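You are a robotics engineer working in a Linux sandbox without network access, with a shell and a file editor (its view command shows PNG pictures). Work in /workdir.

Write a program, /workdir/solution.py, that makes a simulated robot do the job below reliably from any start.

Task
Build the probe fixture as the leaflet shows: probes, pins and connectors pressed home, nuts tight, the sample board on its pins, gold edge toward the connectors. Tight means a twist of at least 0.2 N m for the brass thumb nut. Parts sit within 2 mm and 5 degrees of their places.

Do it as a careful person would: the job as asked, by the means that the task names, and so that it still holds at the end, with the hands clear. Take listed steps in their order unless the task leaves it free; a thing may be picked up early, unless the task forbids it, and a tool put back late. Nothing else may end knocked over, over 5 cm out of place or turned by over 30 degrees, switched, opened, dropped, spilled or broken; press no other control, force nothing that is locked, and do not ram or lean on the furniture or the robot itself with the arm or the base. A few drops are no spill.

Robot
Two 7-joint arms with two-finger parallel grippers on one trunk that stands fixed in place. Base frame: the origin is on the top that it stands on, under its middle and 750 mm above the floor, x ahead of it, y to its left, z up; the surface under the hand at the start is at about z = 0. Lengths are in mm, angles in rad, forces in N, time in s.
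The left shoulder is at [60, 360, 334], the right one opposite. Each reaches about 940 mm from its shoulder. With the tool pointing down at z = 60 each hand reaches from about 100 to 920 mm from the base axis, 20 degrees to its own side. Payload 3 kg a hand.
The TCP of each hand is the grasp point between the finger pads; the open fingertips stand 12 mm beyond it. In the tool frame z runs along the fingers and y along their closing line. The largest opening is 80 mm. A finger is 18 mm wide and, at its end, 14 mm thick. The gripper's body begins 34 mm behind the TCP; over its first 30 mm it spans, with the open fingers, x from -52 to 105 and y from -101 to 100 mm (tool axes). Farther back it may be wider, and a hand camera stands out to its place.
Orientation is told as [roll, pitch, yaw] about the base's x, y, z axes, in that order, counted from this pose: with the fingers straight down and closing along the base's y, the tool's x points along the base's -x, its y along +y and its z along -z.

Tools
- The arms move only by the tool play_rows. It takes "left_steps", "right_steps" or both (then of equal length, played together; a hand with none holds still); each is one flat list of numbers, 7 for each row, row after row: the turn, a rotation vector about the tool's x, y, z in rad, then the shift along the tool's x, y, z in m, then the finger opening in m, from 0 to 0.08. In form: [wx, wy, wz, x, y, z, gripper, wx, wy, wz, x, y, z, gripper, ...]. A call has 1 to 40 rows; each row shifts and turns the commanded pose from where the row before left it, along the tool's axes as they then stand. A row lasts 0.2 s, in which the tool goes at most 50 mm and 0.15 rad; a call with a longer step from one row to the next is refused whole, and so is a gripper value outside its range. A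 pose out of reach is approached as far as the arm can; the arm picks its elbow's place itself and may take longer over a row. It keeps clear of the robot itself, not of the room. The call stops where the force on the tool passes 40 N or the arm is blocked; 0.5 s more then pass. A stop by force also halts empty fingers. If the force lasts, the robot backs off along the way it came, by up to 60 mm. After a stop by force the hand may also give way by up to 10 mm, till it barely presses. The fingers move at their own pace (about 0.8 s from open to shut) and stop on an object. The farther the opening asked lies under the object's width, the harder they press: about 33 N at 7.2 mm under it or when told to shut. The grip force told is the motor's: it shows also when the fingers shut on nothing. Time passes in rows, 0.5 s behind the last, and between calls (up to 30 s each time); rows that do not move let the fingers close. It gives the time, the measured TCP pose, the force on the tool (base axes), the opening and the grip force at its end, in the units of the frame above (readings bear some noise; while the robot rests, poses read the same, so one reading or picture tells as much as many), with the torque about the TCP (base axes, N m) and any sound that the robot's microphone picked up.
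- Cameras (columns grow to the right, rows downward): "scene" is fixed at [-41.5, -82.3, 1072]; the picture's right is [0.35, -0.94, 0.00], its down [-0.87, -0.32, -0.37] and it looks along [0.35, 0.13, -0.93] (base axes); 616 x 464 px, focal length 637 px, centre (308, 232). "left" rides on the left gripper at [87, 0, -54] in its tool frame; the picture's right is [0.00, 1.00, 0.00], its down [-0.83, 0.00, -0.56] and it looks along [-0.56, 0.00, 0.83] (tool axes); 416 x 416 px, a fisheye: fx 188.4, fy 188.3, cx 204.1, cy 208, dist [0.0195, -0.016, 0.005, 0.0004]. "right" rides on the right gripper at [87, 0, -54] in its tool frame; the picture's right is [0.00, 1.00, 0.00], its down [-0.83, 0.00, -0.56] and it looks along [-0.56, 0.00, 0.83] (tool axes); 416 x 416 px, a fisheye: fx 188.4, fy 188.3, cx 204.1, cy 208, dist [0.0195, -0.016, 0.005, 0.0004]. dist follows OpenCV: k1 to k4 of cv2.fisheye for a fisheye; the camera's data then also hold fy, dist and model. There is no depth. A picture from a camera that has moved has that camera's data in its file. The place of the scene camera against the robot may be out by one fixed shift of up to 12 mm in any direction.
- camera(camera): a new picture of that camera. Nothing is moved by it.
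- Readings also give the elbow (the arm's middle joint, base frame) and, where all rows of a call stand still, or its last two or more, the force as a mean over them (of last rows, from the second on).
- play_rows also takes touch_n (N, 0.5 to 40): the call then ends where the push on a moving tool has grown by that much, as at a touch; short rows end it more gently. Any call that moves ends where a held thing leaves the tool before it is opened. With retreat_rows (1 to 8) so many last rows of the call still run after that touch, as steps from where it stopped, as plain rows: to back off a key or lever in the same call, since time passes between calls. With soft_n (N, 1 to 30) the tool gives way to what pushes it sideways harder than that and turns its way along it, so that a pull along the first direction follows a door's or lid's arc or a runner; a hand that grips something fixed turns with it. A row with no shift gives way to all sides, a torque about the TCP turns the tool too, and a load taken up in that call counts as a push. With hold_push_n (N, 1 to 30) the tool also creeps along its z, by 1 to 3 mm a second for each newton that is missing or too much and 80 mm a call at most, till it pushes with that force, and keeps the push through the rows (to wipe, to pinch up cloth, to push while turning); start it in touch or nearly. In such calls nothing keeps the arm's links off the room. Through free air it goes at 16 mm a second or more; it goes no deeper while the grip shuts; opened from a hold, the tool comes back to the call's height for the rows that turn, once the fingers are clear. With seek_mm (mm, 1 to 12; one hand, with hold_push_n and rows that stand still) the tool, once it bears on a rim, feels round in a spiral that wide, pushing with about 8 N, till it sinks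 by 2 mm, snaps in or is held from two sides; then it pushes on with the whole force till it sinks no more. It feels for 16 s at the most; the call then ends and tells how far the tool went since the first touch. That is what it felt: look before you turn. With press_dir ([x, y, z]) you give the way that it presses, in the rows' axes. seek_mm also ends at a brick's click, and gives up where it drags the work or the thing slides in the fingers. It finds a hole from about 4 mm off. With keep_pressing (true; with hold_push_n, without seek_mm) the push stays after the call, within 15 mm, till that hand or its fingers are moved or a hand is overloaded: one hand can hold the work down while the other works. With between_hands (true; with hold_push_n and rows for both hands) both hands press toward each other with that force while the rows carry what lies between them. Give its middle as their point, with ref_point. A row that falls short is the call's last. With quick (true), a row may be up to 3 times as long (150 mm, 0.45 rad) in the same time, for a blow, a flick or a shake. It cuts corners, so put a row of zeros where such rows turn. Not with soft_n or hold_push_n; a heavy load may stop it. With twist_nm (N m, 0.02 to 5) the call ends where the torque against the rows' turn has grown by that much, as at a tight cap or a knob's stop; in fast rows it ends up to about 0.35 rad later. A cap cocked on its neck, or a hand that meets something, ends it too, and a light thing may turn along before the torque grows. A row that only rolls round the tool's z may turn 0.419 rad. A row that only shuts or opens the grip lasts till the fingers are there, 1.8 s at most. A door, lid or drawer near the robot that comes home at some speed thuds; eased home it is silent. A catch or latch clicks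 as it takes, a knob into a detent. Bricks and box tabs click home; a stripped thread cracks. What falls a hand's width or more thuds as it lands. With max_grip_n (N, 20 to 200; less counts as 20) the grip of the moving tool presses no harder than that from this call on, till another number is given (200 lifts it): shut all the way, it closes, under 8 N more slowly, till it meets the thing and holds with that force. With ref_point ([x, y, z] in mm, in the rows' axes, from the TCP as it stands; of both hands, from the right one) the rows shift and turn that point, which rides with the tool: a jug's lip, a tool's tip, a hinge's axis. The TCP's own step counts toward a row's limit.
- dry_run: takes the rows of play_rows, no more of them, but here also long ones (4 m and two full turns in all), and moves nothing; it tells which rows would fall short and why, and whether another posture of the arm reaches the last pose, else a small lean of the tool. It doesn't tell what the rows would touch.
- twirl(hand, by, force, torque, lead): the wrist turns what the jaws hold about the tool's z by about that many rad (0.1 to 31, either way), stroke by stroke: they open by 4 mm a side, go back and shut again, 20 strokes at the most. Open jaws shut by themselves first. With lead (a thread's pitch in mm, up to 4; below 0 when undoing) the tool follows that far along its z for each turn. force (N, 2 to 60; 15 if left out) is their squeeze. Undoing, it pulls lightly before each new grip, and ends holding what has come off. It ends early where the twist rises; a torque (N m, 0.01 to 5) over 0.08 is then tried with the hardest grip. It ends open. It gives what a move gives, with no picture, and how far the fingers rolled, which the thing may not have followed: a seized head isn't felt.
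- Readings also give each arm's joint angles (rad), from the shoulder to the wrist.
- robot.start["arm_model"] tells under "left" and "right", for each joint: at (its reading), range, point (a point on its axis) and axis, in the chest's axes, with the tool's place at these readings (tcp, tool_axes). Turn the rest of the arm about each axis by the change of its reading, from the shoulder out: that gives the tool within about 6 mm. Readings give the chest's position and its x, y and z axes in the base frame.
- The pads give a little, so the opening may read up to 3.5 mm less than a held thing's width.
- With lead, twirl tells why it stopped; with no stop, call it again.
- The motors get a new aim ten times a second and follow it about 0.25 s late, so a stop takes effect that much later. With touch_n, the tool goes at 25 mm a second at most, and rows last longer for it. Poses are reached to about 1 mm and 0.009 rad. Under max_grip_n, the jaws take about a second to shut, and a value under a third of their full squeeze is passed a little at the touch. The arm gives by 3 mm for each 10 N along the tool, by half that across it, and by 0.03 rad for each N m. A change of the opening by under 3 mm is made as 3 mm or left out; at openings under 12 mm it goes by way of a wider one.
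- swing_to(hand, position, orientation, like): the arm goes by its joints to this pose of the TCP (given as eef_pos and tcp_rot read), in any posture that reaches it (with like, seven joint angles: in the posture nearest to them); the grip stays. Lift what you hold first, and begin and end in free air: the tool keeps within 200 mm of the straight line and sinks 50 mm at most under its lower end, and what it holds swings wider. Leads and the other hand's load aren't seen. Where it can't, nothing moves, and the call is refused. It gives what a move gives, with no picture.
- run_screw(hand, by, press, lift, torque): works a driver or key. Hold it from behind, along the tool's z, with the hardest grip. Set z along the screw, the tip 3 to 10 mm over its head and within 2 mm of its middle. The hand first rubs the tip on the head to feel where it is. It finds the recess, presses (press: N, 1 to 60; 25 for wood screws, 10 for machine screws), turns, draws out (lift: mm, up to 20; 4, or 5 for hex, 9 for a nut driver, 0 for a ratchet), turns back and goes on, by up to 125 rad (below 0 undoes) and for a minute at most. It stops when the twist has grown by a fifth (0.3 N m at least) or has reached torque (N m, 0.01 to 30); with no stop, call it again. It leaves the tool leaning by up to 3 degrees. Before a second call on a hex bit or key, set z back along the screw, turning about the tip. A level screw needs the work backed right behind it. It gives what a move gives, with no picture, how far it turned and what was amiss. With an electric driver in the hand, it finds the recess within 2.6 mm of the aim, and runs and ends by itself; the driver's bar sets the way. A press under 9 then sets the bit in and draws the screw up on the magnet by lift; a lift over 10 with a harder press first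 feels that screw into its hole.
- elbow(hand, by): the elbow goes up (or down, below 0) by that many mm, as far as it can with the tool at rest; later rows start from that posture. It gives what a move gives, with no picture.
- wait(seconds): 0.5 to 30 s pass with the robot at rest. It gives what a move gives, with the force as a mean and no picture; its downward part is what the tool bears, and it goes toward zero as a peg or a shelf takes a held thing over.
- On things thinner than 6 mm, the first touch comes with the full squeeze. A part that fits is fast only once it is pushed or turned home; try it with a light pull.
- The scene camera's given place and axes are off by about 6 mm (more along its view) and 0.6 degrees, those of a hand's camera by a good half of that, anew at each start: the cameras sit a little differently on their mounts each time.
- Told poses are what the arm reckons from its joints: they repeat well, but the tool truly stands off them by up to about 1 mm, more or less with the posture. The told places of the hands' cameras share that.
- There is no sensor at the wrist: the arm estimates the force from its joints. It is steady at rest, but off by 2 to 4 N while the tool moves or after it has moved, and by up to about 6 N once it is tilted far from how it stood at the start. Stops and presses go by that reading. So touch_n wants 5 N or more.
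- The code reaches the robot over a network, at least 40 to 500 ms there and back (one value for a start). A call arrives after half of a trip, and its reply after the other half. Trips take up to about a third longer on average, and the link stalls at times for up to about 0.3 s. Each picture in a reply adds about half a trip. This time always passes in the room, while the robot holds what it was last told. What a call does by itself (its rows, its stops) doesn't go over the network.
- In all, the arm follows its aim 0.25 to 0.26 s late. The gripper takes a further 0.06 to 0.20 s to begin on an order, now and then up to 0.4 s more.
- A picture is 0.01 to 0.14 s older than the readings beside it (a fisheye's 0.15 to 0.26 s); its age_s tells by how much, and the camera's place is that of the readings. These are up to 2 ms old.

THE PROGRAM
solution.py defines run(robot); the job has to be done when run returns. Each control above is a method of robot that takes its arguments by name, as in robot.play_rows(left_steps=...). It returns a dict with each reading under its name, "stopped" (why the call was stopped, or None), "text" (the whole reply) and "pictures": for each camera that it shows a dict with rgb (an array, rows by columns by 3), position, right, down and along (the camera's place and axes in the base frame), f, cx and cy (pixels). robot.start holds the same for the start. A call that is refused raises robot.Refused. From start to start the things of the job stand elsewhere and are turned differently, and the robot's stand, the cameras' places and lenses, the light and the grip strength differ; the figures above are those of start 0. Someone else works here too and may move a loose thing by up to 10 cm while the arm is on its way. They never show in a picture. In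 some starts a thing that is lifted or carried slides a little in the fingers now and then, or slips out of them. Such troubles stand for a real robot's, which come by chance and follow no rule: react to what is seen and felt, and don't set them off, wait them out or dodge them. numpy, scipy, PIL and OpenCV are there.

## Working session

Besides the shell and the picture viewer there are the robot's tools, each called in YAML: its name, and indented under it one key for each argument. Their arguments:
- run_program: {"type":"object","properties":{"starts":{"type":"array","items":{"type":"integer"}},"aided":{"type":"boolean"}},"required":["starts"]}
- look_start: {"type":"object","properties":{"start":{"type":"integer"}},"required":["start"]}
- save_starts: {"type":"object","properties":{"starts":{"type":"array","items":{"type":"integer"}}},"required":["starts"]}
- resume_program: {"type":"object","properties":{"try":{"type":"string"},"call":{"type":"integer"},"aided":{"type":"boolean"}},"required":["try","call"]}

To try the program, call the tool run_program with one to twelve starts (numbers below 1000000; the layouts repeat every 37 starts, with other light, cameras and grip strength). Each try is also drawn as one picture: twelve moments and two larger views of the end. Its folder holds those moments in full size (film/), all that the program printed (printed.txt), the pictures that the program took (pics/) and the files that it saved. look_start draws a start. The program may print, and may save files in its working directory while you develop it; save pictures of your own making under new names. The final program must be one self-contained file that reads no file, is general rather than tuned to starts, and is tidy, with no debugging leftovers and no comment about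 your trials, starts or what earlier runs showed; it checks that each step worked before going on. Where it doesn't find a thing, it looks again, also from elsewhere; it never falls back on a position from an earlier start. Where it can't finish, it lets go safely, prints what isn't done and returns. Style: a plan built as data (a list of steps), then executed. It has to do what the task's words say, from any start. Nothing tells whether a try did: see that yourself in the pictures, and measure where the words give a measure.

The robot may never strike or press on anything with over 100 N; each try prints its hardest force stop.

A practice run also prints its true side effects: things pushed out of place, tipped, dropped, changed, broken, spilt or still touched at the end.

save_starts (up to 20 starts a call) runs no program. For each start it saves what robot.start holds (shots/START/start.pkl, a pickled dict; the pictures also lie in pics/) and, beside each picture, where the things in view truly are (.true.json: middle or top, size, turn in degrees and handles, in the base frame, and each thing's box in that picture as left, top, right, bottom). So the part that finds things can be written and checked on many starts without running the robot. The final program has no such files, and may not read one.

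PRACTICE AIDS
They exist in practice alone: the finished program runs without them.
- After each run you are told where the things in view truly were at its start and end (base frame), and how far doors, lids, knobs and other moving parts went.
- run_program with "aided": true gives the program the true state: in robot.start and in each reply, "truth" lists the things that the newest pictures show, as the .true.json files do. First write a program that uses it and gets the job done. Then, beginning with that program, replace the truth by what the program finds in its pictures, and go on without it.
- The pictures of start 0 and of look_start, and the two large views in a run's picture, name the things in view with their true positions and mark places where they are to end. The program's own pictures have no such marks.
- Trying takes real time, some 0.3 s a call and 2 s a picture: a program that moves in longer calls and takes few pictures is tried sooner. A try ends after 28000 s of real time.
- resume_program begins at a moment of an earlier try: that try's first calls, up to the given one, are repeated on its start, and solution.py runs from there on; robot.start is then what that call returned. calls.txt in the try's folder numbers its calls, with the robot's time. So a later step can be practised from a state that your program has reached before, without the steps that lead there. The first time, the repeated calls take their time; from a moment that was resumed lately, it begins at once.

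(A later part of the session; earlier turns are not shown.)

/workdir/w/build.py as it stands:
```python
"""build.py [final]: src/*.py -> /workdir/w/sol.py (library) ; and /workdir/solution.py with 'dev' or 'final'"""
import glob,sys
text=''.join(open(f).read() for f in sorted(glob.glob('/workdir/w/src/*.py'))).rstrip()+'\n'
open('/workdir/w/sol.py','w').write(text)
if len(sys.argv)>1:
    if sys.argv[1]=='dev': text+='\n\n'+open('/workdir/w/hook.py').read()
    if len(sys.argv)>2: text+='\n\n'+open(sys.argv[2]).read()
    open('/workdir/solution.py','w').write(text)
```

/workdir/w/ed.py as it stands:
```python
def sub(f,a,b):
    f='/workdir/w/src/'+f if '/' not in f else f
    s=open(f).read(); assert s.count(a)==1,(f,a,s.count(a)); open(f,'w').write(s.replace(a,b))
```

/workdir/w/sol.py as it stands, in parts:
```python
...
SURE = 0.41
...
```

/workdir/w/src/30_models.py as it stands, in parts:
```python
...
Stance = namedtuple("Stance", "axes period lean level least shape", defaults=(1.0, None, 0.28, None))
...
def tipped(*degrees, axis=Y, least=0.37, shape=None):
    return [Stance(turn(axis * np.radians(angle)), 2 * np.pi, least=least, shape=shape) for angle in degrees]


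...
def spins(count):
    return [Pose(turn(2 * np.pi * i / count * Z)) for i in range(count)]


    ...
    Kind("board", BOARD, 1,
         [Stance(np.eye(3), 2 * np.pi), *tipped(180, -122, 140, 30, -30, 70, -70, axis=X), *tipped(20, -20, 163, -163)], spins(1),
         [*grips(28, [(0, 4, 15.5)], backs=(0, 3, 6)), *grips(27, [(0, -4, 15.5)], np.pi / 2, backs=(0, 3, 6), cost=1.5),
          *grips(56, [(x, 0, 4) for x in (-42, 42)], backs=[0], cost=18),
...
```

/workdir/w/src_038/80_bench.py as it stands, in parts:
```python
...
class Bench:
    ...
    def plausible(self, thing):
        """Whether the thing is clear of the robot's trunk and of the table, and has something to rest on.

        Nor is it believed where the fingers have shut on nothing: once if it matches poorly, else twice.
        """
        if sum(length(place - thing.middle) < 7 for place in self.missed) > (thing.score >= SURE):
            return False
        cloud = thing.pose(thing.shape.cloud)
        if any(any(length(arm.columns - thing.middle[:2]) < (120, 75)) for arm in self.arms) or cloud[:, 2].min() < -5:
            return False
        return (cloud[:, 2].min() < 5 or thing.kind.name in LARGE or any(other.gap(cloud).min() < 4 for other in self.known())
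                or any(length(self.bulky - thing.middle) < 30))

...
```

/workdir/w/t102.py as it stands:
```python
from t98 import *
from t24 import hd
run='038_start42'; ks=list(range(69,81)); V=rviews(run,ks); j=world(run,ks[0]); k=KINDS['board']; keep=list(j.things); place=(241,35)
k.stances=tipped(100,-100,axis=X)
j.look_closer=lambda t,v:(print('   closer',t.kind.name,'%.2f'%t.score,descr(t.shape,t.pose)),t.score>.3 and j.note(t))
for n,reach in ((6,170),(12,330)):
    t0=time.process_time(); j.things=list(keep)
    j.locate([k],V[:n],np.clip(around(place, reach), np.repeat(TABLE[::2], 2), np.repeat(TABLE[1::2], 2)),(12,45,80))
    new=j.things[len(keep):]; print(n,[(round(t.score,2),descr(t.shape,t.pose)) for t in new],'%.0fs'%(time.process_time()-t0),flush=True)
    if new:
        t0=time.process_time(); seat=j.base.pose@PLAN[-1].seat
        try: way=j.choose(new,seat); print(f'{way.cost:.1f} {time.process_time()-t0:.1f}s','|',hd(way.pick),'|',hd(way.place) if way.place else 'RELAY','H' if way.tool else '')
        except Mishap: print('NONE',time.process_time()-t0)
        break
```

```bash
cd /workdir/w; cat > e.py <<'E'
from ed import sub
sub('30_models.py','''         [Stance(np.eye(3), 2 * np.pi), *tipped(180, -122, 140, 30, -30, 70, -70, axis=X), *tipped(20, -20, 163, -163)], spins(1),
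''','''         [Stance(np.eye(3), 2 * np.pi), *tipped(180, -122, 140, 30, -30, 70, -70, axis=X, least=0.3),
          *tipped(20, -20, 163, -163, least=0.3), *tipped(100, -100, axis=X, least=0.22)], spins(1),
''')
sub('80_bench.py','once if it matches poorly, else twice.','once if it matches poorly, else three times.')
sub('80_bench.py','> (thing.score >= SURE):','> 2 * (thing.score >= SURE):')
E
python3 e.py; python3 build.py; sed -i 's/^k.stances=.*//' t102.py; OMP_NUM_THREADS=1 timeout 200 python3 t102.py; OMP_NUM_THREADS=1 timeout 250 python3 smoke.py 12 | tail -5; awk 'length>130' src/*.py; cat /tmp/reg.txt | tail -4
```

```text
6 [] 26s
12 [] 34s
the red probe at (-28, 3) 14; the red probe at (28, 3) 28; the red probe at (28, 37) 42; the blue probe at (0, 3) 55; the blue probe at (-28, 37) 68; the blue probe at (0, 37) 81; the pin at (-56, 20) 95; the pin at (56, 20) 109; the grey connector at (-45, -66) 127; the green connector at (45, -66) 146; the spacer at (-86, -18) 158; the spacer at (86, 58) 170; the spacer at (86, -18) 182; the spacer at (-86, 58) 203; the plate at (0, 20) 216; the nut at (-86, -18) 255; the nut at (86, 58) 294; the nut at (86, -18) 338; the nut at (-86, 58) 386; the board at (0, 20) 398;    MISSED white spacer [192.0, -151.0, 8.0] 90 -97.0
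   MISSED white spacer [415.0, -87.0, 22.0] 0 155.0
   MISSED white spacer [394.0, -25.0, 22.0] 0 92.0
038_start53 16 views cpu 24 mem 310 missing {'spacer': 3}
```

```bash
cd /workdir/w; cat src/10_head.py src/60_arm.py src/70_plan.py
```

```text
"""Builds the probe fixture with two arms and their hand cameras.

Lengths are in mm and angles in rad. Things are modelled as a few rods and blocks, whose
edges and colours are matched to the pictures. PLAN, at the end, lists the steps of the job.
"""
from collections import namedtuple
from copy import copy
from dataclasses import dataclass, replace
from functools import lru_cache
from itertools import product

import cv2
import numpy as np
from scipy.spatial.transform import Rotation

# ---------------------------------------------------------------- geometry

X, Y, Z = np.eye(3)


def turn(vector):
    return Rotation.from_rotvec(vector).as_matrix()


def turn_of(matrix):
    return Rotation.from_matrix(matrix).as_rotvec()


def length(vector):
    return np.linalg.norm(vector, axis=-1)


def unit(vector):
    return vector / (length(vector)[..., None] + 1e-9)


def beyond(vector, leeway):
    """The part of a vector that exceeds the leeway."""
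    return unit(vector) * max(0, length(vector) - leeway)


def wrap(angle, period=2 * np.pi):
    return (angle + period / 2) % period - period / 2


def spread(low, high, step):
    """The middles of equal pieces of low..high, none longer than step."""
    count = max(1, int(np.ceil((high - low) / step)))
    return low + (np.arange(count) + 0.5) * (high - low) / count


class Pose:
    """A rigid placement: axes R (as columns) and origin p."""

    def __init__(self, R=np.eye(3), p=(0, 0, 0)):
        self.R, self.p = np.array(R, float), np.array(p, float)

    def __call__(self, points):
        return np.asarray(points) @ self.R.T + self.p

    def __matmul__(self, other):
        return Pose(self.R @ other.R, self(other.p))

    def __add__(self, shift):
        return Pose(self.R, self.p + shift)

    def inverse(self):
        return Pose(self.R.T, -self.R.T @ self.p)

    def turned(self, vector, pivot):
        R = turn(vector)
        return Pose(R @ self.R, R @ (self.p - pivot) + pivot)

    @property
    def yaw(self):
        return np.arctan2(self.R[1, 0], self.R[0, 0])


def tool_axes(yaw, pitch=0.0, roll=0.0):
    return Rotation.from_euler("xyz", [roll, pitch, yaw]).as_matrix() @ np.diag([-1.0, 1, -1])


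def tilt_of(direction):
    """The turn that takes the vertical to a direction."""
    return unit(np.cross(Z, direction)) * np.arccos(np.clip(direction[2], -1, 1))


def angle_between(one, other):
    return np.arccos(np.clip(((one.R * other.R).sum() - 1) / 2, -1, 1))


def around(point, reach):
    """A square area: least and most x, then y."""
    return point[0] - reach, point[0] + reach, point[1] - reach, point[1] + reach


# ---------------------------------------------------------------- the arms

CARRY, ROLL = 160, 0.41

# Outer points of the hand and the wrist, and how far each must stay from the other arm's column and from the mast.
BULGES = np.array([(0, 100, -70), (0, -100, -70), (105, 0, -70), (0, 0, -207)])
BULGE_ROOM = np.array([(122, 68), (122, 68), (122, 68), (194, 98)])


class Mishap(Exception):
    """Something went otherwise than planned; the step can be tried again."""


class Arm:
    """One arm: where it is and where it is told to be, what it holds, and its camera."""

    def __init__(self, robot, side):
        self.robot, self.side, self.sign = robot, side, 1 if side == "left" else -1
        self.shoulder = np.add(robot.start["arm_model"][side]["point"][0], robot.start["chest position"])
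        self.rest = Pose(tool_axes(0), self.shoulder + [200, 380 * self.sign, 6])
        self.columns = np.array([self.shoulder[:2] * [1, -1] - [14, 0], [self.shoulder[0] - 100, 0]])
        self.read(robot.start)
        self.aim, self.opening = self.pose, 80
        self.mount, self.white = MOUNT, None
        self.held, self.grip = None, None
        self.shunned = []

    def read(self, reply):
        roll, pitch, yaw = reply[f"{self.side}_tcp_rot"]
        self.pose = Pose(tool_axes(yaw, pitch, roll), reply[f"{self.side}_eef_pos"])
        self.gap, self.joints = reply[f"{self.side}_opening"], reply[f"{self.side}_joint angles"]

    @property
    def resting(self):
        return length(self.aim.p - self.rest.p) < 10

    def bearing(self, pose):
        """The tool's tilt, its yaw without the tilt, and how far that yaw is from the middle of the wrist's range."""
        tilt = tilt_of(-pose.R[:, 2])
        x, y, _ = pose.p - self.shoulder
        middle = np.arctan2(y, x) - self.sign * np.pi / 4
        twist = wrap(Pose(turn(-tilt) @ pose.R).yaw + np.pi - middle)
        return tilt, middle + twist, twist

    def strain(self, pose):
        """How hard it is to come down to a pose: near zero at ease, large at a limit of the joints."""
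        tilt, _, twist = self.bearing(pose)
        down = pose.R[:, 2]
        wrists = pose.p + np.linspace(0, max(0, CARRY - pose.p[2]), 4)[:, None] * Z - 207 * down - self.shoulder
        spans = np.hypot(wrists @ down, length(np.cross(wrists, down)) - 88)
        room = length(pose(BULGES)[:, None, :2] - self.columns) - BULGE_ROOM
        excess = [(220 - spans.min()) / 8, (spans.max() - 675) / 12, (abs(twist) - 2.1) / 0.2, (20 - room.min()) / 6,
                  (-self.sign * pose.p[1] - 300) / 25]
        failed = sum(np.exp(-(length(pose.p - other.p) / 35) ** 2 - (angle_between(pose, other) / 0.45) ** 2)
                     for other in self.shunned)
        return np.exp(np.minimum(excess, 9)).sum() + 10 * failed + 0.1 * abs(twist)

    def route(self, target, height):
        """Poses that lead up, across and over the target, around the shoulder and within the wrist's range."""
        ends = []
        for pose in (self.aim, target):
            tilt, yaw, _ = self.bearing(pose)
            ends.append([*pose.p[:2] - self.shoulder[:2], max(pose.p[2], height), yaw, *tilt])
        ends = np.array(ends)
        change = ends[1] - ends[0]
        closest = 300 if self.held and self.held.kind.name in LARGE else min(330, *length(ends[:, :2]))
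        count = int(max(length(change[:3]) / 44, (abs(change[3]) + length(change[4:])) / 0.14)) + 2
        between = np.linspace(*ends, count)
        between[:, :2] *= np.maximum(1, closest / length(between[:, :2]))[:, None]
        return [Pose(turn(tilt) @ tool_axes(yaw), self.shoulder * [1, 1, 0] + [x, y, z])
                for x, y, z, yaw, *tilt in (ends[0], *between, ends[1])]

    def rows(self, poses, step, swing):
        """Rows that lead through the poses, none longer than step and swing. A mere roll may be as long as ROLL."""
        rows = []
        for start, end in zip([self.aim, *poses], poses):
            vector, shift = turn_of(start.R.T @ end.R), start.R.T @ (end.p - start.p)
            rolls = length(shift) < 0.9 and length(vector[:2]) < min(0.045, 0.2 * length(vector))
            count = int(max(length(shift) / step, length(vector) / max(swing, ROLL * rolls))) + 1
            rows += [[*vector / count, *turn(-vector * i / count) @ shift / count / 1000, self.opening / 1000]
                     for i in range(count)]
        return np.array(rows)

    def steps(self, rows):
        return {f"{self.side}_steps": rows.ravel().tolist()}

    def reaches(self, poses):
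        rows = self.rows(poses[:-1][::1 + len(poses) // 12] + poses[-1:], 200, 1.5)
        return "fall short" not in self.robot.dry_run(**self.steps(rows))["text"]

    def play(self, poses, step=46, strict=True, **options):
        """Leads the tool through the poses. Tells whether one of the options stopped it, and what was heard.

        If strict, it is a Mishap to fall short or to be stopped otherwise.
        """
        rows, end = self.rows(poses, step, 0.145), poses[-1]
        for part in np.array_split(rows, (len(rows) + 39) // 40):
            reply = self.robot.play_rows(**self.steps(part), **options)
            self.read(reply)
            short = "out of reach" in reply["text"]
            if reply["stopped"] or short:
                break
        if reply["stopped"] or short or "hold_push_n" in options:
            self.aim = self.pose
        elif length(end.p - self.aim.p) > 25:
            self.aim = end.turned(beyond(turn_of(self.pose.R @ end.R.T), 0.012), end.p) + beyond(self.pose.p - end.p, 0.8)
        else:
            self.aim = end
        if self.held:
            self.held.pose = self.pose @ self.grip.pose.inverse()
            if self.gap < self.grip.width / 2:
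                thing, self.held = self.held, None
                thing.score = 0
                raise Mishap(f"the {thing.kind.name} slipped out of the fingers")
        if strict and (short or (reply["stopped"] and not options)):
            self.shunned.append(end)
            raise Mishap(f"the {self.side} arm {'fell short' if short else 'was stopped on its way'}")
        return bool(reply["stopped"]), reply["text"]

    def unwind(self, on_the_spot=True):
        """Rises, since a swing dips, and swings the elbow back over the line from the shoulder to the hand.

        If it can't rise or is not to stay on the spot, it swings out into free air.
        """
        height = CARRY + 60 * np.clip(abs(self.joints[2]) - 0.6, 0, 1.5)
        self.play([self.aim + max(0, height - self.aim.p[2]) * Z], strict=False)
        target = self.aim if on_the_spot and self.aim.p[2] > CARRY - 5 else Pose(tool_axes(0), (340, 100 * self.sign, 300))
        _, yaw, twist = self.bearing(target)
        like = np.array(self.joints) * [0, 1, 0, 1, 1, 1, 0]
        like[[0, 6]] = self.sign * np.array([twist - yaw, twist]) - np.pi / 4
        angles = Rotation.from_matrix(target.R @ tool_axes(0)).as_euler("xyz")
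        try:
            reply = self.robot.swing_to(hand=self.side, position=target.p.tolist(), orientation=angles.tolist(),
                                        like=like.tolist())
        except self.robot.Refused:
            return
        self.read(reply)
        self.aim = self.pose if reply["stopped"] or length(self.pose.p - target.p) > 3 else target

    def go(self, target, **options):
        return self.play([target, target], **options)

    def open(self, opening):
        self.opening, self.held = min(80, opening), None
        self.play([self.aim], strict=False)

    def shut(self):
        self.opening = 0
        self.play([self.aim], strict=False)

    def shove(self, force, depth):
        """Pushes down by this depth with about this force. Tells what was heard.

        Under the load the arm gives way upward and, the more it is stretched, outward; the rows make up for both.
        """
        outward = (self.aim.p - self.shoulder) * [1, 1, 0]
        give = 0.3 * force * (Z + unit(outward) * np.interp(length(outward), (240, 380), (0, 0.3)))
        poses = [self.aim + (-share * give - down * Z) for share, down in ((0.6, 0), (0.7, depth), (1.1, depth), (1.1, depth))]
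        return self.play(poses, step=1.2, touch_n=force + 4)[1]

    def seek(self, force, width):
        """Feels round for a hole, pushing down. Tells what was heard."""
        return self.play([self.aim] * 8, hold_push_n=force, press_dir=(-self.aim.R[2]).tolist(), seek_mm=width)[1]

    def shoot(self):
        return self.robot.camera(camera=self.side)["pictures"][self.side], self.pose, round(self.gap)

    def view(self, picture, pose, gap):
        view = View(picture, pose @ self.mount, self.white)
        view.cover(hand(gap, gap), pose, grow=0.5)
        return view

    def look(self):
        return self.view(*self.shoot())


# ---------------------------------------------------------------- choosing grips

TOO_HARD = 25
FIXED = "base", "tray"

# One way to have a part in hand: the part's pose, and by how much the fingers open around it.
Hold = namedtuple("Hold", "cost arm grip pose play")


class Surroundings:
    """What stands near a place, as points, to tell how cramped the hand would be there."""

    def __init__(self, place, things, bulky):
        groups = [(thing.pose(thing.shape.cloud), 1.3 if thing.kind.name in FIXED else 2.0 if thing.seat else 3.0, thing)
                  for thing in things if length(thing.middle - place) < thing.shape.radius + 300] + [(bulky, 8.0, None)]
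        groups = [(points[(length((points - place)[:, :2]) < 260) & (points[:, 2] > place[2] - 70)], *rest)
                  for points, *rest in groups]
        self.points = np.vstack([points for points, _, _ in groups])
        self.owners = np.repeat(np.arange(len(groups)), [len(points) for points, _, _ in groups])
        self.margins, self.things = np.array([group[1] for group in groups]), [group[2] for group in groups]

    def costs(self, shape, tool):
        """For each neighbour, a cost that grows as the hand comes near it."""
        points = tool.inverse()(self.points)
        depth, across = points[:, 2], length(points[:, :2])
        near = (depth < 25) & (across < np.where(depth < -20, 135, 75))
        gaps = np.full(len(self.things), 100.0)
        np.minimum.at(gaps, self.owners[near], shape.gap(points[near]))
        costs = 4 * np.exp(-gaps / self.margins)
        costs[-1] = min(costs[-1], 6 + 2 * np.log1p(costs[-1]))
        return costs

    def cramp(self, shape, tool):
        return self.costs(shape, tool).sum() + np.exp(min(9, -shape.lowest(tool) / 0.7))


def tilt_cost(tool):
    return 3 * max(0, 1 + tool.R[2, 2]) ** 0.5 + (TOO_HARD if tool.R[2, 2] > -0.6 else 0)


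def holds(arms, grip, poses, surroundings, plays):
    """For each arm that can, the cheapest way to have a part in this grip at one of the poses."""
    best = {}
    for pose in poses:
        tool = pose @ grip.pose
        if tilt_cost(tool) > TOO_HARD:
            continue
        costs = {arm: arm.strain(tool) + tilt_cost(tool) + 0.3 * arm.resting for arm in arms}
        for rank, play in enumerate(plays):
            hopeful = [arm for arm in arms if costs[arm] + rank < (best[arm].cost if arm in best else TOO_HARD)]
            cramp = hopeful and surroundings.cramp(hand(grip.width, grip.width + play), tool)
            for arm in hopeful:
                if costs[arm] + rank + cramp < (best[arm].cost if arm in best else TOO_HARD):
                    best[arm] = Hold(costs[arm] + rank + cramp, arm, grip, pose, play)
    return list(best.values())


def snatch(arms, thing, surroundings):
    """The cheapest hold of any sort, straight or askew, by which a cramped part can at least be taken out."""
    cloud, (long, *_, high) = thing.pose(thing.shape.cloud), thing.shape.halves[0]
    line = long * X if long > high else high * Z

    def hold(values):
        along, across, back, yaw, pitch, roll = values
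        R = turn(yaw * Z) @ tool_axes(0, pitch, roll)
        point = thing.pose(thing.shape.middle + np.sin(along) * line)
        tool = Pose(R, point + R @ [7 * np.sin(across), 0, -2 - 5.5 * np.sin(back)])
        x, y, z = tool.inverse()(cloud).T
        between = y[(abs(x) < 11) & (z < 14)]
        tool, width = tool + R[:, 1] * (between.min() + between.max()) / 2, round(np.ptp(between)) + 1
        closing = abs(R[:, 1] @ thing.pose.R)
        skew = np.arccos(min(1, max(length(closing[:2]), closing[2]) if thing.kind.round else closing.max()))
        cost = (20 * skew ** 2 + np.sin(along) ** 2 + np.sin(across) ** 2 + np.sin(back) + width / 12 + tilt_cost(tool)
                + surroundings.cramp(hand(width - 4, width + 3), tool) + TOO_HARD * (width > 70))
        grip = Grip(thing.pose.inverse() @ tool, width, None)
        return min((Hold(cost + arm.strain(tool), arm, grip, thing.pose, 4) for arm in arms), key=lambda one: one.cost), values

    random = np.random.default_rng(0)
    tried = [hold(random.normal(size=6) * [2, 2, 2, 9, 0.35, 0.15]) for _ in range(600)]
    for size in (0.4, 0.25, 0.15, 0.1, 0.05):
        tried = sorted(tried, key=lambda trial: trial[0].cost)[:12]
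        tried += [hold(values + size * random.normal(size=6) * [2, 2, 2, 1, 0.6, 0.4]) for _, values in tried * 15]
    return min((one for one, _ in tried), key=lambda one: one.cost)


def clash(one, other, pose):
    """Whether two hands come too near, the other one at this pose in the frame of the one."""
    return any((a.gap(b_pose(b.cloud)) < np.where(b.cloud[:, 2] > -34.5, 0.5, 3)).any()
               for a, b, b_pose in ((one, other, pose), (other, one, pose.inverse())))


def meeting(giver, given, taker, taken, twins):
    """Where two arms can hold one part in these grips: the cost, the giver's pose, and the part's twin for the taker."""
    best = TOO_HARD, None, None
    giving, taking = hand(given.width, given.width + 7), hand(taken.width, taken.width + 10)
    for twin in twins:
        other = given.pose.inverse() @ twin @ taken.pose
        if any(clash(giving, taking, other + apart) for apart in (0, -25 * other.R[:, 2], -55 * other.R[:, 2], 25 * Z, 60 * Z)):
            continue
        toward = unit(Z - other.R[:, 2]) * -giver.sign
        side = unit(np.cross(toward, X if abs(toward[0]) < 0.9 else Y))
        for swing, roll in product((0, 0.5, -0.5), np.arange(12) * np.pi / 6):
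            R = turn(swing * Z) @ turn(roll * Y) @ np.array([side, toward, np.cross(side, toward)])
            tool = Pose(R, (350, 0, 260))
            cost = sum(arm.strain(pose) + 2 * (1 + pose.R[2, 2]) ** 2 for arm, pose in ((giver, tool), (taker, tool @ other)))
            best = min(best, (cost + abs(swing), tool, twin), key=lambda choice: choice[0])
    return best


# How a part gets to its seat: straight, through the other hand (with place and tool), or by way of a free spot.
Way = namedtuple("Way", "cost thing pick place tool twin", defaults=(None, None, None))


def best_way(arms, thing, seat, at_thing, at_seat, bound):
    """The cheapest way to bring a thing to the seat, if one costs less than the bound."""
    kind, best, picks, places = thing.kind, Way(bound, None, None), [], []
    here, there = ([pose @ twin for twin in kind.twins] for pose in (thing.pose, seat))
    for grip in kind.grips:
        if grip.cost + 1 > best.cost:
            break
        taken = holds(arms, grip, here, at_thing, (13, 7))
        put = holds(arms, grip, there, at_seat, (7,)) if kind.goes_on_in(grip) else []
        picks, places = picks + taken, places + put
        for pick, place in product(taken, put):
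            if pick.arm is place.arm and grip.cost + pick.cost + place.cost < best.cost:
                best = Way(grip.cost + pick.cost + place.cost, thing, pick, place)
    givers = [pick for pick in picks if kind.name not in LARGE or pick.grip.pose.R[2, 2] > -0.6]
    pairs = [(4 + pick.cost + pick.grip.cost + place.cost + place.grip.cost, pick, place)
             for pick, place in product(givers, places) if pick.arm is not place.arm]
    for cost, pick, place in sorted(pairs, key=lambda pair: pair[0])[:1500]:
        if cost + 1 > best.cost:
            break
        extra, tool, twin = meeting(pick.arm, pick.grip, place.arm, place.grip, kind.twins[::3] if kind.round else kind.twins)
        if tool and cost + extra < best.cost:
            best = Way(cost + extra, thing, pick, place, tool, twin)
    for pick in picks:
        if 15 + pick.cost + pick.grip.cost < best.cost:
            best = Way(15 + pick.cost + pick.grip.cost, thing, pick)
    if best.cost > 20 and kind.shape.radius < 50:
        pick = snatch(arms, thing, at_thing)
        best = min(best, Way(17 + pick.cost, thing, pick), key=lambda way: way.cost)
    return best
```

```bash
cd /workdir/w; for r in ../runs/03[78]_start*; do echo "$(basename $r) $(awk '/== STEP 7|== STEP 1 /{exit} /DO hunt/{h++} /DO look_closer/{c++} /NOTE spacer/{s=s" "$3} END{print "hunts",h+0,"closer",c+0,s}' $r/log.txt)"; done; cat /tmp/reg.txt | tail -9; python3 build.py final; cp ../solution.py final_039.py; rm -rf src_039; cp -r src src_039; grep -c "" ../solution.py; grep -n "truth\|pickle\|open(" ../solution.py | grep -v "arm.open\|giver.open\|def open"; python3 -m pyflakes ../solution.py 2>/dev/null
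```

```text
037_start39 hunts 0 closer 3  0.44 0.33 0.43 0.38
037_start42 hunts 0 closer 0  0.55 0.50 0.49 0.48
037_start45 hunts 0 closer 0  0.64 0.63 0.61 0.49
037_start46 hunts 1 closer 3  0.43 0.54 0.52 0.63
037_start47 hunts 0 closer 2  0.46 0.44 0.43 0.52
037_start52 hunts 1 closer 6  0.59 0.54 0.60 0.70
037_start60 hunts 0 closer 2  0.54 0.42 0.43 0.91
037_start63 hunts 0 closer 0  0.51 0.47 0.47 0.44
038_start39 hunts 0 closer 3  0.45 0.36 0.43 0.35
038_start42 hunts 0 closer 0  0.57 0.50 0.50 0.50
038_start43 hunts 0 closer 2  0.55 0.52 0.51 0.77
038_start45 hunts 0 closer 0  0.67 0.66 0.66 0.51
038_start52 hunts 0 closer 0  0.66 0.63 0.53 0.44
038_start53 hunts 0 closer 3  0.47 0.37 0.46 0.68
038_start56 hunts 0 closer 2  0.51 0.49 0.61 0.84
038_start58 hunts 0 closer 2  0.57 0.53 0.41 0.56
038_start45 16 views cpu 7 mem 299 missing {}
   CLOSER spacer 0.36 (414.6,-86.8,23.1) tilt 1 yaw -7 off 1 (0, 155.0)
   CLOSER spacer 0.29 (393.1,-25.0,22.9) tilt 1 yaw 4 off 1 (0, 92.0)
   CLOSER spacer 0.79 (191.5,-150.3,10.2) tilt 95 yaw 146 off 2 (90, -97.0)
    grey connector 0.32 (426.3,-39.7,26.1) tilt 0 yaw -90 off 1 (0, -90.0)
   MISSED white spacer [192.0, -151.0, 8.0] 90 -97.0
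   MISSED white spacer [415.0, -87.0, 22.0] 0 155.0
   MISSED white spacer [394.0, -25.0, 22.0] 0 92.0
038_start53 16 views cpu 24 mem 310 missing {'spacer': 3}
1869
```

run_program:
  starts: [200,201,202,203,204,205,206,207]

```text
start 200: the program ran to its end; ended at 1506 s after 752 calls; force stops 0; side effects: none; picture: runs/039_start200/film.png
truly, at the start (base frame, mm): fixture base middle [315.0, 115.0, 40.0], turned -90.0 degrees; white spacer middle [381.0, -60.0, 22.0], turned -90.0 degrees; white spacer middle [381.0, -110.0, 22.0], turned -90.0 degrees; white spacer middle [381.0, -160.0, 22.0], turned -90.0 degrees; white spacer middle [381.0, -210.0, 22.0], turned -90.0 degrees; guide plate middle [235.0, 476.0, 24.0], turned -178.0 degrees; green sample board middle [322.0, 318.0, 28.0], turned 7.0 degrees; red probe middle [243.0, -160.0, 32.0], turned -90.0 degrees; blue probe middle [243.0, -60.0, 32.0], turned -90.0 degrees; red probe middle [289.0, -160.0, 32.0], turned -90.0 degrees; blue probe middle [243.0, -110.0, 32.0], turned -90.0 degrees; blue probe middle [289.0, -110.0, 32.0], turned -90.0 degrees; red probe middle [289.0, -60.0, 32.0], turned -90.0 degrees; locating pin middle [243.0, -210.0, 38.0], turned -90.0 degrees; locating pin middle [289.0, -210.0, 38.0], turned -90.0 degrees; grey connector middle [427.0, -90.0, 25.0], turned -90.0 degrees
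truly, at the end (base frame, mm): fixture base middle [314.0, 114.0, 40.0], turned -90.0 degrees; white spacer middle [296.0, 28.0, 48.0], turned -59.0 degrees; white spacer middle [372.0, 28.0, 48.0], turned -30.0 degrees; guide plate middle [334.0, 114.0, 72.0], turned 90.0 degrees; green sample board middle [334.0, 114.0, 92.0], turned -90.0 degrees; red probe middle [317.0, 86.0, 59.0], turned -136.0 degrees; blue probe middle [317.0, 114.0, 59.0], turned -76.0 degrees; red probe middle [351.0, 86.0, 59.0], turned 15.0 degrees; blue probe middle [352.0, 142.0, 59.0], turned -90.0 degrees; blue probe middle [351.0, 114.0, 59.0], turned -50.0 degrees; red probe middle [318.0, 142.0, 59.0], turned -44.0 degrees; locating pin middle [335.0, 170.0, 65.0], turned -35.0 degrees; locating pin middle [334.0, 58.0, 65.0], turned -41.0 degrees; grey connector middle [249.0, 159.0, 51.0], turned -90.0 degrees; green connector middle [248.0, 69.0, 51.0], turned 90.0 degrees; brass thumb nut middle [297.0, 200.0, 76.0], turned -28.0 degrees
the plate at (0, 20): the left arm doesn't reach the place in that posture.
the plate at (0, 20): the fingers didn't get hold of the plate.
The fixture is built.

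start 201: the program ran to its end; ended at 1715 s after 847 calls; force stops 1, the hardest at 40 N; side effects: none; picture: runs/039_start201/film.png
truly, at the start (base frame, mm): fixture base middle [271.0, 163.0, 40.0], turned 161.0 degrees; white spacer middle [192.0, -151.0, 8.0], turned -97.0 degrees; white spacer middle [415.0, -87.0, 22.0], turned 155.0 degrees; white spacer middle [394.0, -25.0, 22.0], turned 92.0 degrees; white spacer middle [381.0, -160.0, 22.0], turned -90.0 degrees; guide plate middle [323.0, 494.0, 27.0], turned -1.0 degrees; green sample board middle [320.0, 383.0, 28.0], turned -1.0 degrees; red probe middle [243.0, -110.0, 32.0], turned -90.0 degrees; blue probe middle [243.0, -10.0, 32.0], turned -90.0 degrees; red probe middle [289.0, -110.0, 32.0], turned -90.0 degrees; blue probe middle [243.0, -60.0, 32.0], turned -90.0 degrees; blue probe middle [289.0, -60.0, 32.0], turned -90.0 degrees; red probe middle [289.0, -10.0, 32.0], turned -90.0 degrees; locating pin middle [243.0, -160.0, 38.0], turned -90.0 degrees; locating pin middle [289.0, -160.0, 38.0], turned -90.0 degrees; grey connector middle [427.0, -40.0, 25.0], turned -90.0 degrees
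truly, at the end (base frame, mm): fixture base middle [271.0, 163.0, 40.0], turned 161.0 degrees; white spacer middle [333.0, 80.0, 49.0], turned 146.0 degrees; guide plate middle [265.0, 145.0, 72.0], turned -19.0 degrees; green sample board middle [265.0, 145.0, 92.0], turned 161.0 degrees; grey connector middle [335.0, 211.0, 51.0], turned -19.0 degrees; green connector middle [250.0, 240.0, 51.0], turned -18.0 degrees; brass thumb nut middle [358.0, 152.0, 76.0], turned -73.0 degrees; brass thumb nut middle [171.0, 136.0, 76.0], turned -19.0 degrees; brass thumb nut middle [195.0, 208.0, 76.0], turned -77.0 degrees; brass thumb nut middle [333.0, 81.0, 76.0], turned -36.0 degrees; yellow t-shirt middle [412.0, 730.0, 43.0], its own corners (two of the hem, then the upper outer ends) [[290.0, 741.0, 6.0], [428.0, 747.0, 5.0], [303.0, 631.0, 9.0], [333.0, 797.0, 5.0]], the middle of its top edge [545.0, 706.0, 13.0], 13% lying open; laundry tote middle [415.0, 725.0, 38.0], turned -90.0 degrees; plate holder middle [322.0, 449.0, 10.0], turned -91.0 degrees
the green connector at (45, -66): the green connector was laid where it can be gripped better.
the spacer at (-86, 58): the spacer doesn't seem to be where it was.
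The fixture is built.

start 202: the program ran to its end; ended at 1824 s after 842 calls; force stops 0; side effects: none; picture: runs/039_start202/film.png
truly, at the start (base frame, mm): fixture base middle [235.0, 163.0, 40.0], turned 83.0 degrees; white spacer middle [381.0, -10.0, 22.0], turned -90.0 degrees; white spacer middle [444.0, 10.0, 22.0], turned 20.0 degrees; white spacer middle [459.0, -206.0, 8.0], turned 26.0 degrees; white spacer middle [130.0, -160.0, 15.0], turned -65.0 degrees; guide plate middle [319.0, 471.0, 27.0], turned 4.0 degrees; green sample board middle [327.0, 360.0, 28.0], turned 4.0 degrees; red probe middle [243.0, -110.0, 32.0], turned -90.0 degrees; blue probe middle [243.0, -10.0, 32.0], turned -90.0 degrees; red probe middle [289.0, -110.0, 32.0], turned -90.0 degrees; blue probe middle [243.0, -60.0, 32.0], turned -90.0 degrees; blue probe middle [289.0, -60.0, 32.0], turned -90.0 degrees; red probe middle [289.0, -10.0, 32.0], turned -90.0 degrees; locating pin middle [243.0, -160.0, 38.0], turned -90.0 degrees; locating pin middle [289.0, -160.0, 38.0], turned -90.0 degrees; grey connector middle [402.0, -82.0, 21.0], turned 35.0 degrees
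truly, at the end (base frame, mm): fixture base middle [236.0, 164.0, 40.0], turned 82.0 degrees; white spacer middle [190.0, 257.0, 49.0], turned 11.0 degrees; white spacer middle [266.0, 246.0, 49.0], turned -119.0 degrees; guide plate middle [217.0, 167.0, 72.0], turned -98.0 degrees; green sample board middle [216.0, 166.0, 92.0], turned 82.0 degrees; locating pin middle [224.0, 222.0, 65.0], turned 171.0 degrees; grey connector middle [295.0, 110.0, 51.0], turned 82.0 degrees; green connector middle [307.0, 200.0, 51.0], turned -98.0 degrees; brass thumb nut middle [190.0, 257.0, 76.0], turned -7.0 degrees; brass thumb nut middle [242.0, 76.0, 76.0], turned -125.0 degrees; brass thumb nut middle [167.0, 86.0, 76.0], turned -38.0 degrees; brass thumb nut middle [265.0, 247.0, 76.0], turned -29.0 degrees; yellow t-shirt middle [412.0, 730.0, 43.0], its own corners (two of the hem, then the upper outer ends) [[290.0, 741.0, 6.0], [428.0, 747.0, 5.0], [303.0, 631.0, 9.0], [333.0, 797.0, 5.0]], the middle of its top edge [545.0, 706.0, 13.0], 13% lying open; laundry tote middle [415.0, 725.0, 38.0], turned -90.0 degrees
the nut at (86, 58): the nut slipped out of the fingers.
the nut at (86, 58): the hand finds no room to turn the nut.
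the nut at (86, -18): the nut slipped out of the fingers.
The fixture is built.

start 203: the program ran to its end; ended at 1714 s after 866 calls; force stops 1, the hardest at 40 N; side effects: none; picture: runs/039_start203/film.png
truly, at the start (base frame, mm): fixture base middle [248.0, 64.0, 40.0], turned -165.0 degrees; white spacer middle [425.0, -190.0, 22.0], turned -172.0 degrees; white spacer middle [391.0, -216.0, 22.0], turned 65.0 degrees; white spacer middle [442.0, -309.0, 8.0], turned 24.0 degrees; white spacer middle [381.0, -260.0, 22.0], turned -90.0 degrees; guide plate middle [333.0, 394.0, 27.0], turned -13.0 degrees; green sample board middle [325.0, 249.0, 28.0], turned 0.0 degrees; red probe middle [243.0, -210.0, 32.0], turned -90.0 degrees; blue probe middle [243.0, -110.0, 32.0], turned -90.0 degrees; red probe middle [289.0, -210.0, 32.0], turned -90.0 degrees; blue probe middle [243.0, -160.0, 32.0], turned -90.0 degrees; blue probe middle [289.0, -160.0, 32.0], turned -90.0 degrees; red probe middle [289.0, -110.0, 32.0], turned -90.0 degrees; locating pin middle [243.0, -260.0, 38.0], turned -90.0 degrees; locating pin middle [289.0, -260.0, 38.0], turned -90.0 degrees; grey connector middle [387.0, -131.0, 21.0], turned 143.0 degrees
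truly, at the end (base frame, mm): fixture base middle [248.0, 65.0, 40.0], turned -166.0 degrees; white spacer middle [179.0, -13.0, 48.0], turned -134.0 degrees; white spacer middle [346.0, 30.0, 48.0], turned -121.0 degrees; guide plate middle [253.0, 45.0, 72.0], turned -166.0 degrees; green sample board middle [253.0, 45.0, 92.0], turned -166.0 degrees; red probe middle [230.0, 22.0, 59.0], turned -105.0 degrees; blue probe middle [248.0, 62.0, 59.0], turned -135.0 degrees; red probe middle [221.0, 55.0, 59.0], turned -74.0 degrees; blue probe middle [284.0, 36.0, 59.0], turned -57.0 degrees; blue probe middle [257.0, 29.0, 59.0], turned 59.0 degrees; red probe middle [276.0, 69.0, 59.0], turned -6.0 degrees; locating pin middle [198.0, 32.0, 65.0], turned -135.0 degrees; locating pin middle [307.0, 59.0, 65.0], turned -103.0 degrees; grey connector middle [275.0, 140.0, 51.0], turned -166.0 degrees; green connector middle [188.0, 118.0, 51.0], turned 14.0 degrees; brass thumb nut middle [327.0, 103.0, 76.0], turned -41.0 degrees
the blue probe at (-28, 37): the blue probe didn't go home.
the spacer at (-86, 58): the fingers didn't get hold of the spacer.
The fixture is built.

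start 204: the program ran to its end; ended at 1452 s after 760 calls; force stops 0; side effects: none; picture: runs/039_start204/film.png
truly, at the start (base frame, mm): fixture base middle [315.0, 215.0, 40.0], turned -90.0 degrees; white spacer middle [382.0, 40.0, 22.0], turned -92.0 degrees; white spacer middle [414.0, -155.0, 8.0], turned -2.0 degrees; white spacer middle [396.0, -55.0, 22.0], turned 9.0 degrees; white spacer middle [378.0, -110.0, 22.0], turned -92.0 degrees; guide plate middle [278.0, 559.0, 26.0], turned 175.0 degrees; green sample board middle [318.0, 399.0, 28.0], turned -7.0 degrees; red probe middle [242.0, -56.0, 32.0], turned -92.0 degrees; blue probe middle [244.0, 44.0, 32.0], turned -92.0 degrees; red probe middle [288.0, -57.0, 32.0], turned -92.0 degrees; blue probe middle [243.0, -6.0, 32.0], turned -92.0 degrees; blue probe middle [289.0, -7.0, 32.0], turned -92.0 degrees; red probe middle [290.0, 43.0, 32.0], turned -92.0 degrees; locating pin middle [240.0, -106.0, 38.0], turned -92.0 degrees; locating pin middle [286.0, -107.0, 38.0], turned -92.0 degrees; grey connector middle [401.0, -4.0, 25.0], turned 1.0 degrees
truly, at the end (base frame, mm): fixture base middle [315.0, 215.0, 40.0], turned -90.0 degrees; white spacer middle [372.0, 301.0, 49.0], turned -104.0 degrees; white spacer middle [373.0, 130.0, 49.0], turned -39.0 degrees; guide plate middle [334.0, 215.0, 72.0], turned 90.0 degrees; green sample board middle [335.0, 216.0, 92.0], turned -90.0 degrees; locating pin middle [335.0, 159.0, 65.0], turned -75.0 degrees; locating pin middle [335.0, 271.0, 65.0], turned -146.0 degrees; grey connector middle [249.0, 260.0, 51.0], turned 90.0 degrees; green connector middle [249.0, 170.0, 51.0], turned -90.0 degrees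; brass thumb nut middle [296.0, 301.0, 76.0], turned -40.0 degrees; brass thumb nut middle [373.0, 129.0, 76.0], turned -2.0 degrees; brass thumb nut middle [297.0, 129.0, 76.0], turned -28.0 degrees; brass thumb nut middle [372.0, 301.0, 76.0], turned 23.0 degrees; yellow t-shirt middle [412.0, 780.0, 43.0], its own corners (two of the hem, then the upper outer ends) [[290.0, 791.0, 6.0], [428.0, 797.0, 5.0], [303.0, 681.0, 9.0], [333.0, 847.0, 5.0]], the middle of its top edge [545.0, 756.0, 13.0], 13% lying open; laundry tote middle [415.0, 775.0, 38.0], turned -90.0 degrees; plate holder middle [326.0, 464.0, 10.0], turned -97.0 degrees
the red probe at (28, 37): the red probe slipped out of the fingers.
The fixture is built.

start 205: the program ran to its end; ended at 1731 s after 880 calls; force stops 1, the hardest at 40 N; side effects: none; picture: runs/039_start205/film.png
truly, at the start (base frame, mm): fixture base middle [315.0, 165.0, 40.0], turned -90.0 degrees; white spacer middle [403.0, -30.0, 22.0], turned -69.0 degrees; white spacer middle [389.0, -70.0, 22.0], turned 10.0 degrees; white spacer middle [381.0, -110.0, 22.0], turned -90.0 degrees; white spacer middle [470.0, -93.0, 8.0], turned -89.0 degrees; guide plate middle [275.0, 518.0, 27.0], turned -2.0 degrees; green sample board middle [278.0, 381.0, 28.0], turned 11.0 degrees; red probe middle [243.0, -110.0, 32.0], turned -90.0 degrees; blue probe middle [243.0, -10.0, 32.0], turned -90.0 degrees; red probe middle [289.0, -110.0, 32.0], turned -90.0 degrees; blue probe middle [243.0, -60.0, 32.0], turned -90.0 degrees; blue probe middle [289.0, -60.0, 32.0], turned -90.0 degrees; red probe middle [289.0, -10.0, 32.0], turned -90.0 degrees; locating pin middle [243.0, -160.0,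 38.0], turned -90.0 degrees; locating pin middle [289.0, -160.0, 38.0], turned -90.0 degrees; grey connector middle [458.0, -16.0, 9.0], turned -92.0 degrees
truly, at the end (base frame, mm): fixture base middle [315.0, 164.0, 40.0], turned -90.0 degrees; white spacer middle [373.0, 79.0, 48.0], turned 59.0 degrees; white spacer middle [297.0, 250.0, 48.0], turned -15.0 degrees; white spacer middle [373.0, 250.0, 48.0], turned 75.0 degrees; guide plate middle [335.0, 164.0, 72.0], turned -90.0 degrees; green sample board middle [335.0, 165.0, 92.0], turned -91.0 degrees; locating pin middle [335.0, 108.0, 65.0], turned -74.0 degrees; grey connector middle [249.0, 209.0, 51.0], turned 91.0 degrees; green connector middle [249.0, 119.0, 51.0], turned -90.0 degrees; brass thumb nut middle [297.0, 250.0, 76.0], turned -47.0 degrees; brass thumb nut middle [373.0, 78.0, 76.0], turned -54.0 degrees; brass thumb nut middle [297.0, 78.0, 76.0], turned -56.0 degrees; brass thumb nut middle [373.0, 250.0, 76.0], turned -70.0 degrees; yellow t-shirt middle [412.0, 730.0, 43.0], its own corners (two of the hem, then the upper outer ends) [[290.0, 741.0, 6.0], [428.0, 747.0, 5.0], [303.0, 631.0, 9.0], [333.0, 797.0, 5.0]], the middle of its top edge [545.0, 706.0, 13.0], 13% lying open; laundry tote middle [415.0, 725.0, 38.0], turned -90.0 degrees; plate holder middle [265.0, 446.0, 10.0], turned -79.0 degrees
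the blue probe at (0, 3): the blue probe didn't go home.
the grey connector at (-45, -66): the grey connector was laid where it can be gripped better.
The fixture is built.

start 206: the program ran to its end; ended at 1335 s after 752 calls; force stops 0; side effects: none; picture: runs/039_start206/film.png
truly, at the start (base frame, mm): fixture base middle [221.0, 30.0, 40.0], turned 174.0 degrees; white spacer middle [393.0, -169.0, 22.0], turned -13.0 degrees; white spacer middle [424.0, -280.0, 22.0], turned 35.0 degrees; white spacer middle [376.0, -209.0, 22.0], turned -90.0 degrees; white spacer middle [376.0, -259.0, 22.0], turned -90.0 degrees; guide plate middle [335.0, 373.0, 26.0], turned -169.0 degrees; green sample board middle [283.0, 249.0, 28.0], turned 4.0 degrees; red probe middle [238.0, -208.0, 32.0], turned -90.0 degrees; blue probe middle [239.0, -108.0, 32.0], turned -90.0 degrees; red probe middle [284.0, -208.0, 32.0], turned -90.0 degrees; blue probe middle [239.0, -158.0, 32.0], turned -90.0 degrees; blue probe middle [285.0, -158.0, 32.0], turned -90.0 degrees; red probe middle [285.0, -108.0, 32.0], turned -90.0 degrees; locating pin middle [238.0, -258.0, 38.0], turned -90.0 degrees; locating pin middle [284.0, -258.0, 38.0], turned -90.0 degrees; grey connector middle [443.0, -93.0, 21.0], turned 57.0 degrees
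truly, at the end (base frame, mm): fixture base middle [219.0, 31.0, 40.0], turned 173.0 degrees; white spacer middle [297.0, -37.0, 49.0], turned 90.0 degrees; guide plate middle [216.0, 12.0, 72.0], turned -7.0 degrees; green sample board middle [218.0, 12.0, 92.0], turned 173.0 degrees; red probe middle [191.0, 31.0, 59.0], turned -147.0 degrees; blue probe middle [219.0, 28.0, 59.0], turned -157.0 degrees; red probe middle [187.0, -3.0, 59.0], turned -68.0 degrees; blue probe middle [243.0, -9.0, 59.0], turned -68.0 degrees; blue probe middle [215.0, -6.0, 59.0], turned -100.0 degrees; red probe middle [247.0, 24.0, 59.0], turned -52.0 degrees; locating pin middle [161.0, 18.0, 65.0], turned -158.0 degrees; locating pin middle [273.0, 5.0, 65.0], turned -126.0 degrees; grey connector middle [272.0, 91.0, 51.0], turned -7.0 degrees; green connector middle [182.0, 102.0, 51.0], turned -7.0 degrees; brass thumb nut middle [136.0, 59.0, 76.0], turned -7.0 degrees; brass thumb nut middle [127.0, -17.0, 76.0], turned -139.0 degrees
The fixture is built.

start 207: the program ran to its end; ended at 1392 s after 747 calls; force stops 2, the hardest at 40 N; side effects: none; picture: runs/039_start207/film.png
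truly, at the start (base frame, mm): fixture base middle [343.0, 177.0, 40.0], turned -174.0 degrees; white spacer middle [381.0, -10.0, 22.0], turned -90.0 degrees; white spacer middle [372.0, -89.0, 22.0], turned -20.0 degrees; white spacer middle [447.0, -33.0, 22.0], turned -78.0 degrees; white spacer middle [341.0, -124.0, 22.0], turned 61.0 degrees; guide plate middle [276.0, 493.0, 26.0], turned 169.0 degrees; green sample board middle [331.0, 352.0, 28.0], turned -2.0 degrees; red probe middle [243.0, -110.0, 32.0], turned -90.0 degrees; blue probe middle [243.0, -10.0, 32.0], turned -90.0 degrees; red probe middle [289.0, -110.0, 32.0], turned -90.0 degrees; blue probe middle [243.0, -60.0, 32.0], turned -90.0 degrees; blue probe middle [289.0, -60.0, 32.0], turned -90.0 degrees; red probe middle [289.0, -10.0, 32.0], turned -90.0 degrees; locating pin middle [243.0, -160.0, 38.0], turned -90.0 degrees; locating pin middle [289.0, -160.0, 38.0], turned -90.0 degrees; grey connector middle [330.0, -165.0, 21.0], turned -27.0 degrees
truly, at the end (base frame, mm): fixture base middle [343.0, 177.0, 40.0], turned -174.0 degrees; white spacer middle [435.0, 128.0, 49.0], turned -106.0 degrees; guide plate middle [345.0, 157.0, 72.0], turned -174.0 degrees; green sample board middle [346.0, 156.0, 92.0], turned -174.0 degrees; locating pin middle [401.0, 162.0, 65.0], turned 51.0 degrees; locating pin middle [289.0, 151.0, 65.0], turned -84.0 degrees; grey connector middle [381.0, 247.0, 51.0], turned 6.0 degrees; green connector middle [291.0, 238.0, 51.0], turned -174.0 degrees; brass thumb nut middle [263.0, 110.0, 76.0], turned -22.0 degrees; brass thumb nut middle [427.0, 203.0, 76.0], turned -34.0 degrees; brass thumb nut middle [255.0, 186.0, 76.0], turned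 -152.0 degrees; brass thumb nut middle [434.0, 128.0, 76.0], turned 102.0 degrees; yellow t-shirt middle [412.0, 730.0, 43.0], its own corners (two of the hem, then the upper outer ends) [[290.0, 741.0, 6.0], [428.0, 747.0, 5.0], [303.0, 631.0, 9.0], [333.0, 797.0, 5.0]], the middle of its top edge [545.0, 706.0, 13.0], 13% lying open; laundry tote middle [415.0, 725.0, 38.0], turned -90.0 degrees
The fixture is built.
```

```bash
cd /workdir/runs; ls 039_start200 039_start200/film; head -c 600 039_start200/calls.txt; ls ../w/*.py | head -130 | tr '\n' ' '; cat ../w/rp.py
```

```text
039_start200:
calls.txt
film
film.png
pics
printed.txt
solution.py

039_start200/film:
00_0s.png
01_45s.png
02_120s.png
03_173s.png
04_245s.png
05_345s.png
06_535s.png
07_734s.png
08_905s.png
09_1059s.png
10_1304s.png
11_1506s.png
1 0.2 s dry_run
2 5.2 s play_rows
3 5.5 s dry_run
4 11.0 s play_rows
5 11.5 s dry_run
6 14.7 s play_rows
7 15.2 s camera
8 15.7 s dry_run
9 18.4 s play_rows
10 18.7 s camera
11 19.3 s dry_run
12 22.0 s play_rows
13 22.4 s camera
14 22.9 s dry_run
15 25.6 s play_rows
16 25.9 s camera
17 26.4 s dry_run
18 29.1 s play_rows
19 29.5 s camera
20 30.0 s dry_run
21 32.7 s play_rows
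22 33.0 s camera
23 33.5 s dry_run
24 36.2 s play_rows
25 36.6 s camera
26 37.7 s dry_run
27 45.2 s play_rows
28 46.3 s play_rows
29 48.6 s swing_to
30 48.9 s dry_run
31 52.0 s play_rows
32 52.4 s camera
33 52.9 s dry_run
3../w/arm1.py ../w/ba0.py ../w/build.py ../w/cam0.py ../w/drift.py ../w/dv.py ../w/e.py ../w/ed.py ../w/extra.py ../w/extra_d.py ../w/extra_e.py ../w/extra_r.py ../w/final_036.py ../w/final_039.py ../w/hook.py ../w/ins.py ../w/lg.py ../w/lib0.py ../w/mont.py ../w/nuts.py ../w/pk.py ../w/rp.py ../w/sh.py ../w/smoke.py ../w/sol.py ../w/sol_038.py ../w/sol_old.py ../w/sv.py ../w/t1.py ../w/t10.py ../w/t100.py ../w/t101.py ../w/t102.py ../w/t103.py ../w/t11.py ../w/t12.py ../w/t13.py ../w/t14.py ../w/t15.py ../w/t16.py ../w/t17.py ../w/t18.py ../w/t19.py ../w/t2.py ../w/t20.py ../w/t21.py ../w/t22.py ../w/t23.py ../w/t24.py ../w/t25.py ../w/t26.py ../w/t27.py ../w/t28.py ../w/t29.py ../w/t3.py ../w/t30.py ../w/t31.py ../w/t32.py ../w/t33.py ../w/t34.py ../w/t35.py ../w/t36.py ../w/t37.py ../w/t38.py ../w/t39.py ../w/t4.py ../w/t40.py ../w/t41.py ../w/t42.py ../w/t43.py ../w/t44.py ../w/t5.py ../w/t50.py ../w/t51.py ../w/t52.py ../w/t53.py ../w/t54.py ../w/t55.py ../w/t56.py ../w/t57.py ../w/t58.py ../w/t59.py ../w/t6.py ../w/t60.py ../w/t61.py ../w/t62.py ../w/t63.py ../w/t64.py ../w/t65.py ../w/t66.py ../w/t7.py ../w/t70.py ../w/t71.py ../w/t72.py ../w/t73.py ../w/t74.py ../w/t75.py ../w/t76.py ../w/t77.py ../w/t78.py ../w/t79.py ../w/t8.py ../w/t80.py ../w/t81.py ../w/t82.py ../w/t83.py ../w/t84.py ../w/t85.py ../w/t86.py ../w/t87.py ../w/t88.py ../w/t89.py ../w/t9.py ../w/t90.py ../w/t91.py ../w/t92.py ../w/t93.py ../w/t94.py ../w/t95.py ../w/t96.py ../w/t97.py ../w/t98.py ../w/t99.py ../w/tab.py ../w/v.py ../w/v1.py ../w/v2.py ../w/x1.py """replay helpers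 for final runs (pics/ only)"""
from dv import *
import json,os,types
def pics(run):
    out=[]
    for f in sorted(glob.glob(f'/workdir/runs/{run}/pics/*.png'),key=lambda f:int(os.path.basename(f).split('_')[0])):
        n,side=os.path.basename(f)[:-4].split('_')
        if n=='000' or side=='scene': continue
        p=json.load(open(f[:-4]+'.json')); p['rgb']=cv2.imread(f)[:,:,::-1].copy()
        eye=Pose(Rotation.from_matrix(np.array([p['right'],p['down'],p['along']]).T).as_matrix(),p['position'])
        out.append(types.SimpleNamespace(n=int(n),side=side,pic=p,eye=eye))
    S={}
    st=pickle.load(open('/workdir/shots/0/start.pkl','rb'))
    for side in('right','left'):
        own=[s for s in out if s.side==side]
        p=json.load(open(f'/workdir/runs/{run}/pics/000_{side}.json')); R0=np.array([p['right'],p['down'],p['along']]).T
        told=Pose(Rotation.from_matrix(tool_axes(0).T@R0).as_matrix(),MOUNT.p)
        mount,white=calibrate([s.pic for s in own[:6 if side=='right' else 5]])
        for s in own: s.tool=s.eye@told.inverse(); s.mount=mount; s.white=white
    return out
def view(s,gap=80):
    v=View(s.pic,s.tool@s.mount,s.white); v.cover(hand(gap,gap),s.tool,grow=0.5); return v
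def bench():
    return Job(types.SimpleNamespace(Refused=KeyError,start=pickle.load(open('/workdir/shots/0/start.pkl','rb'))))
```

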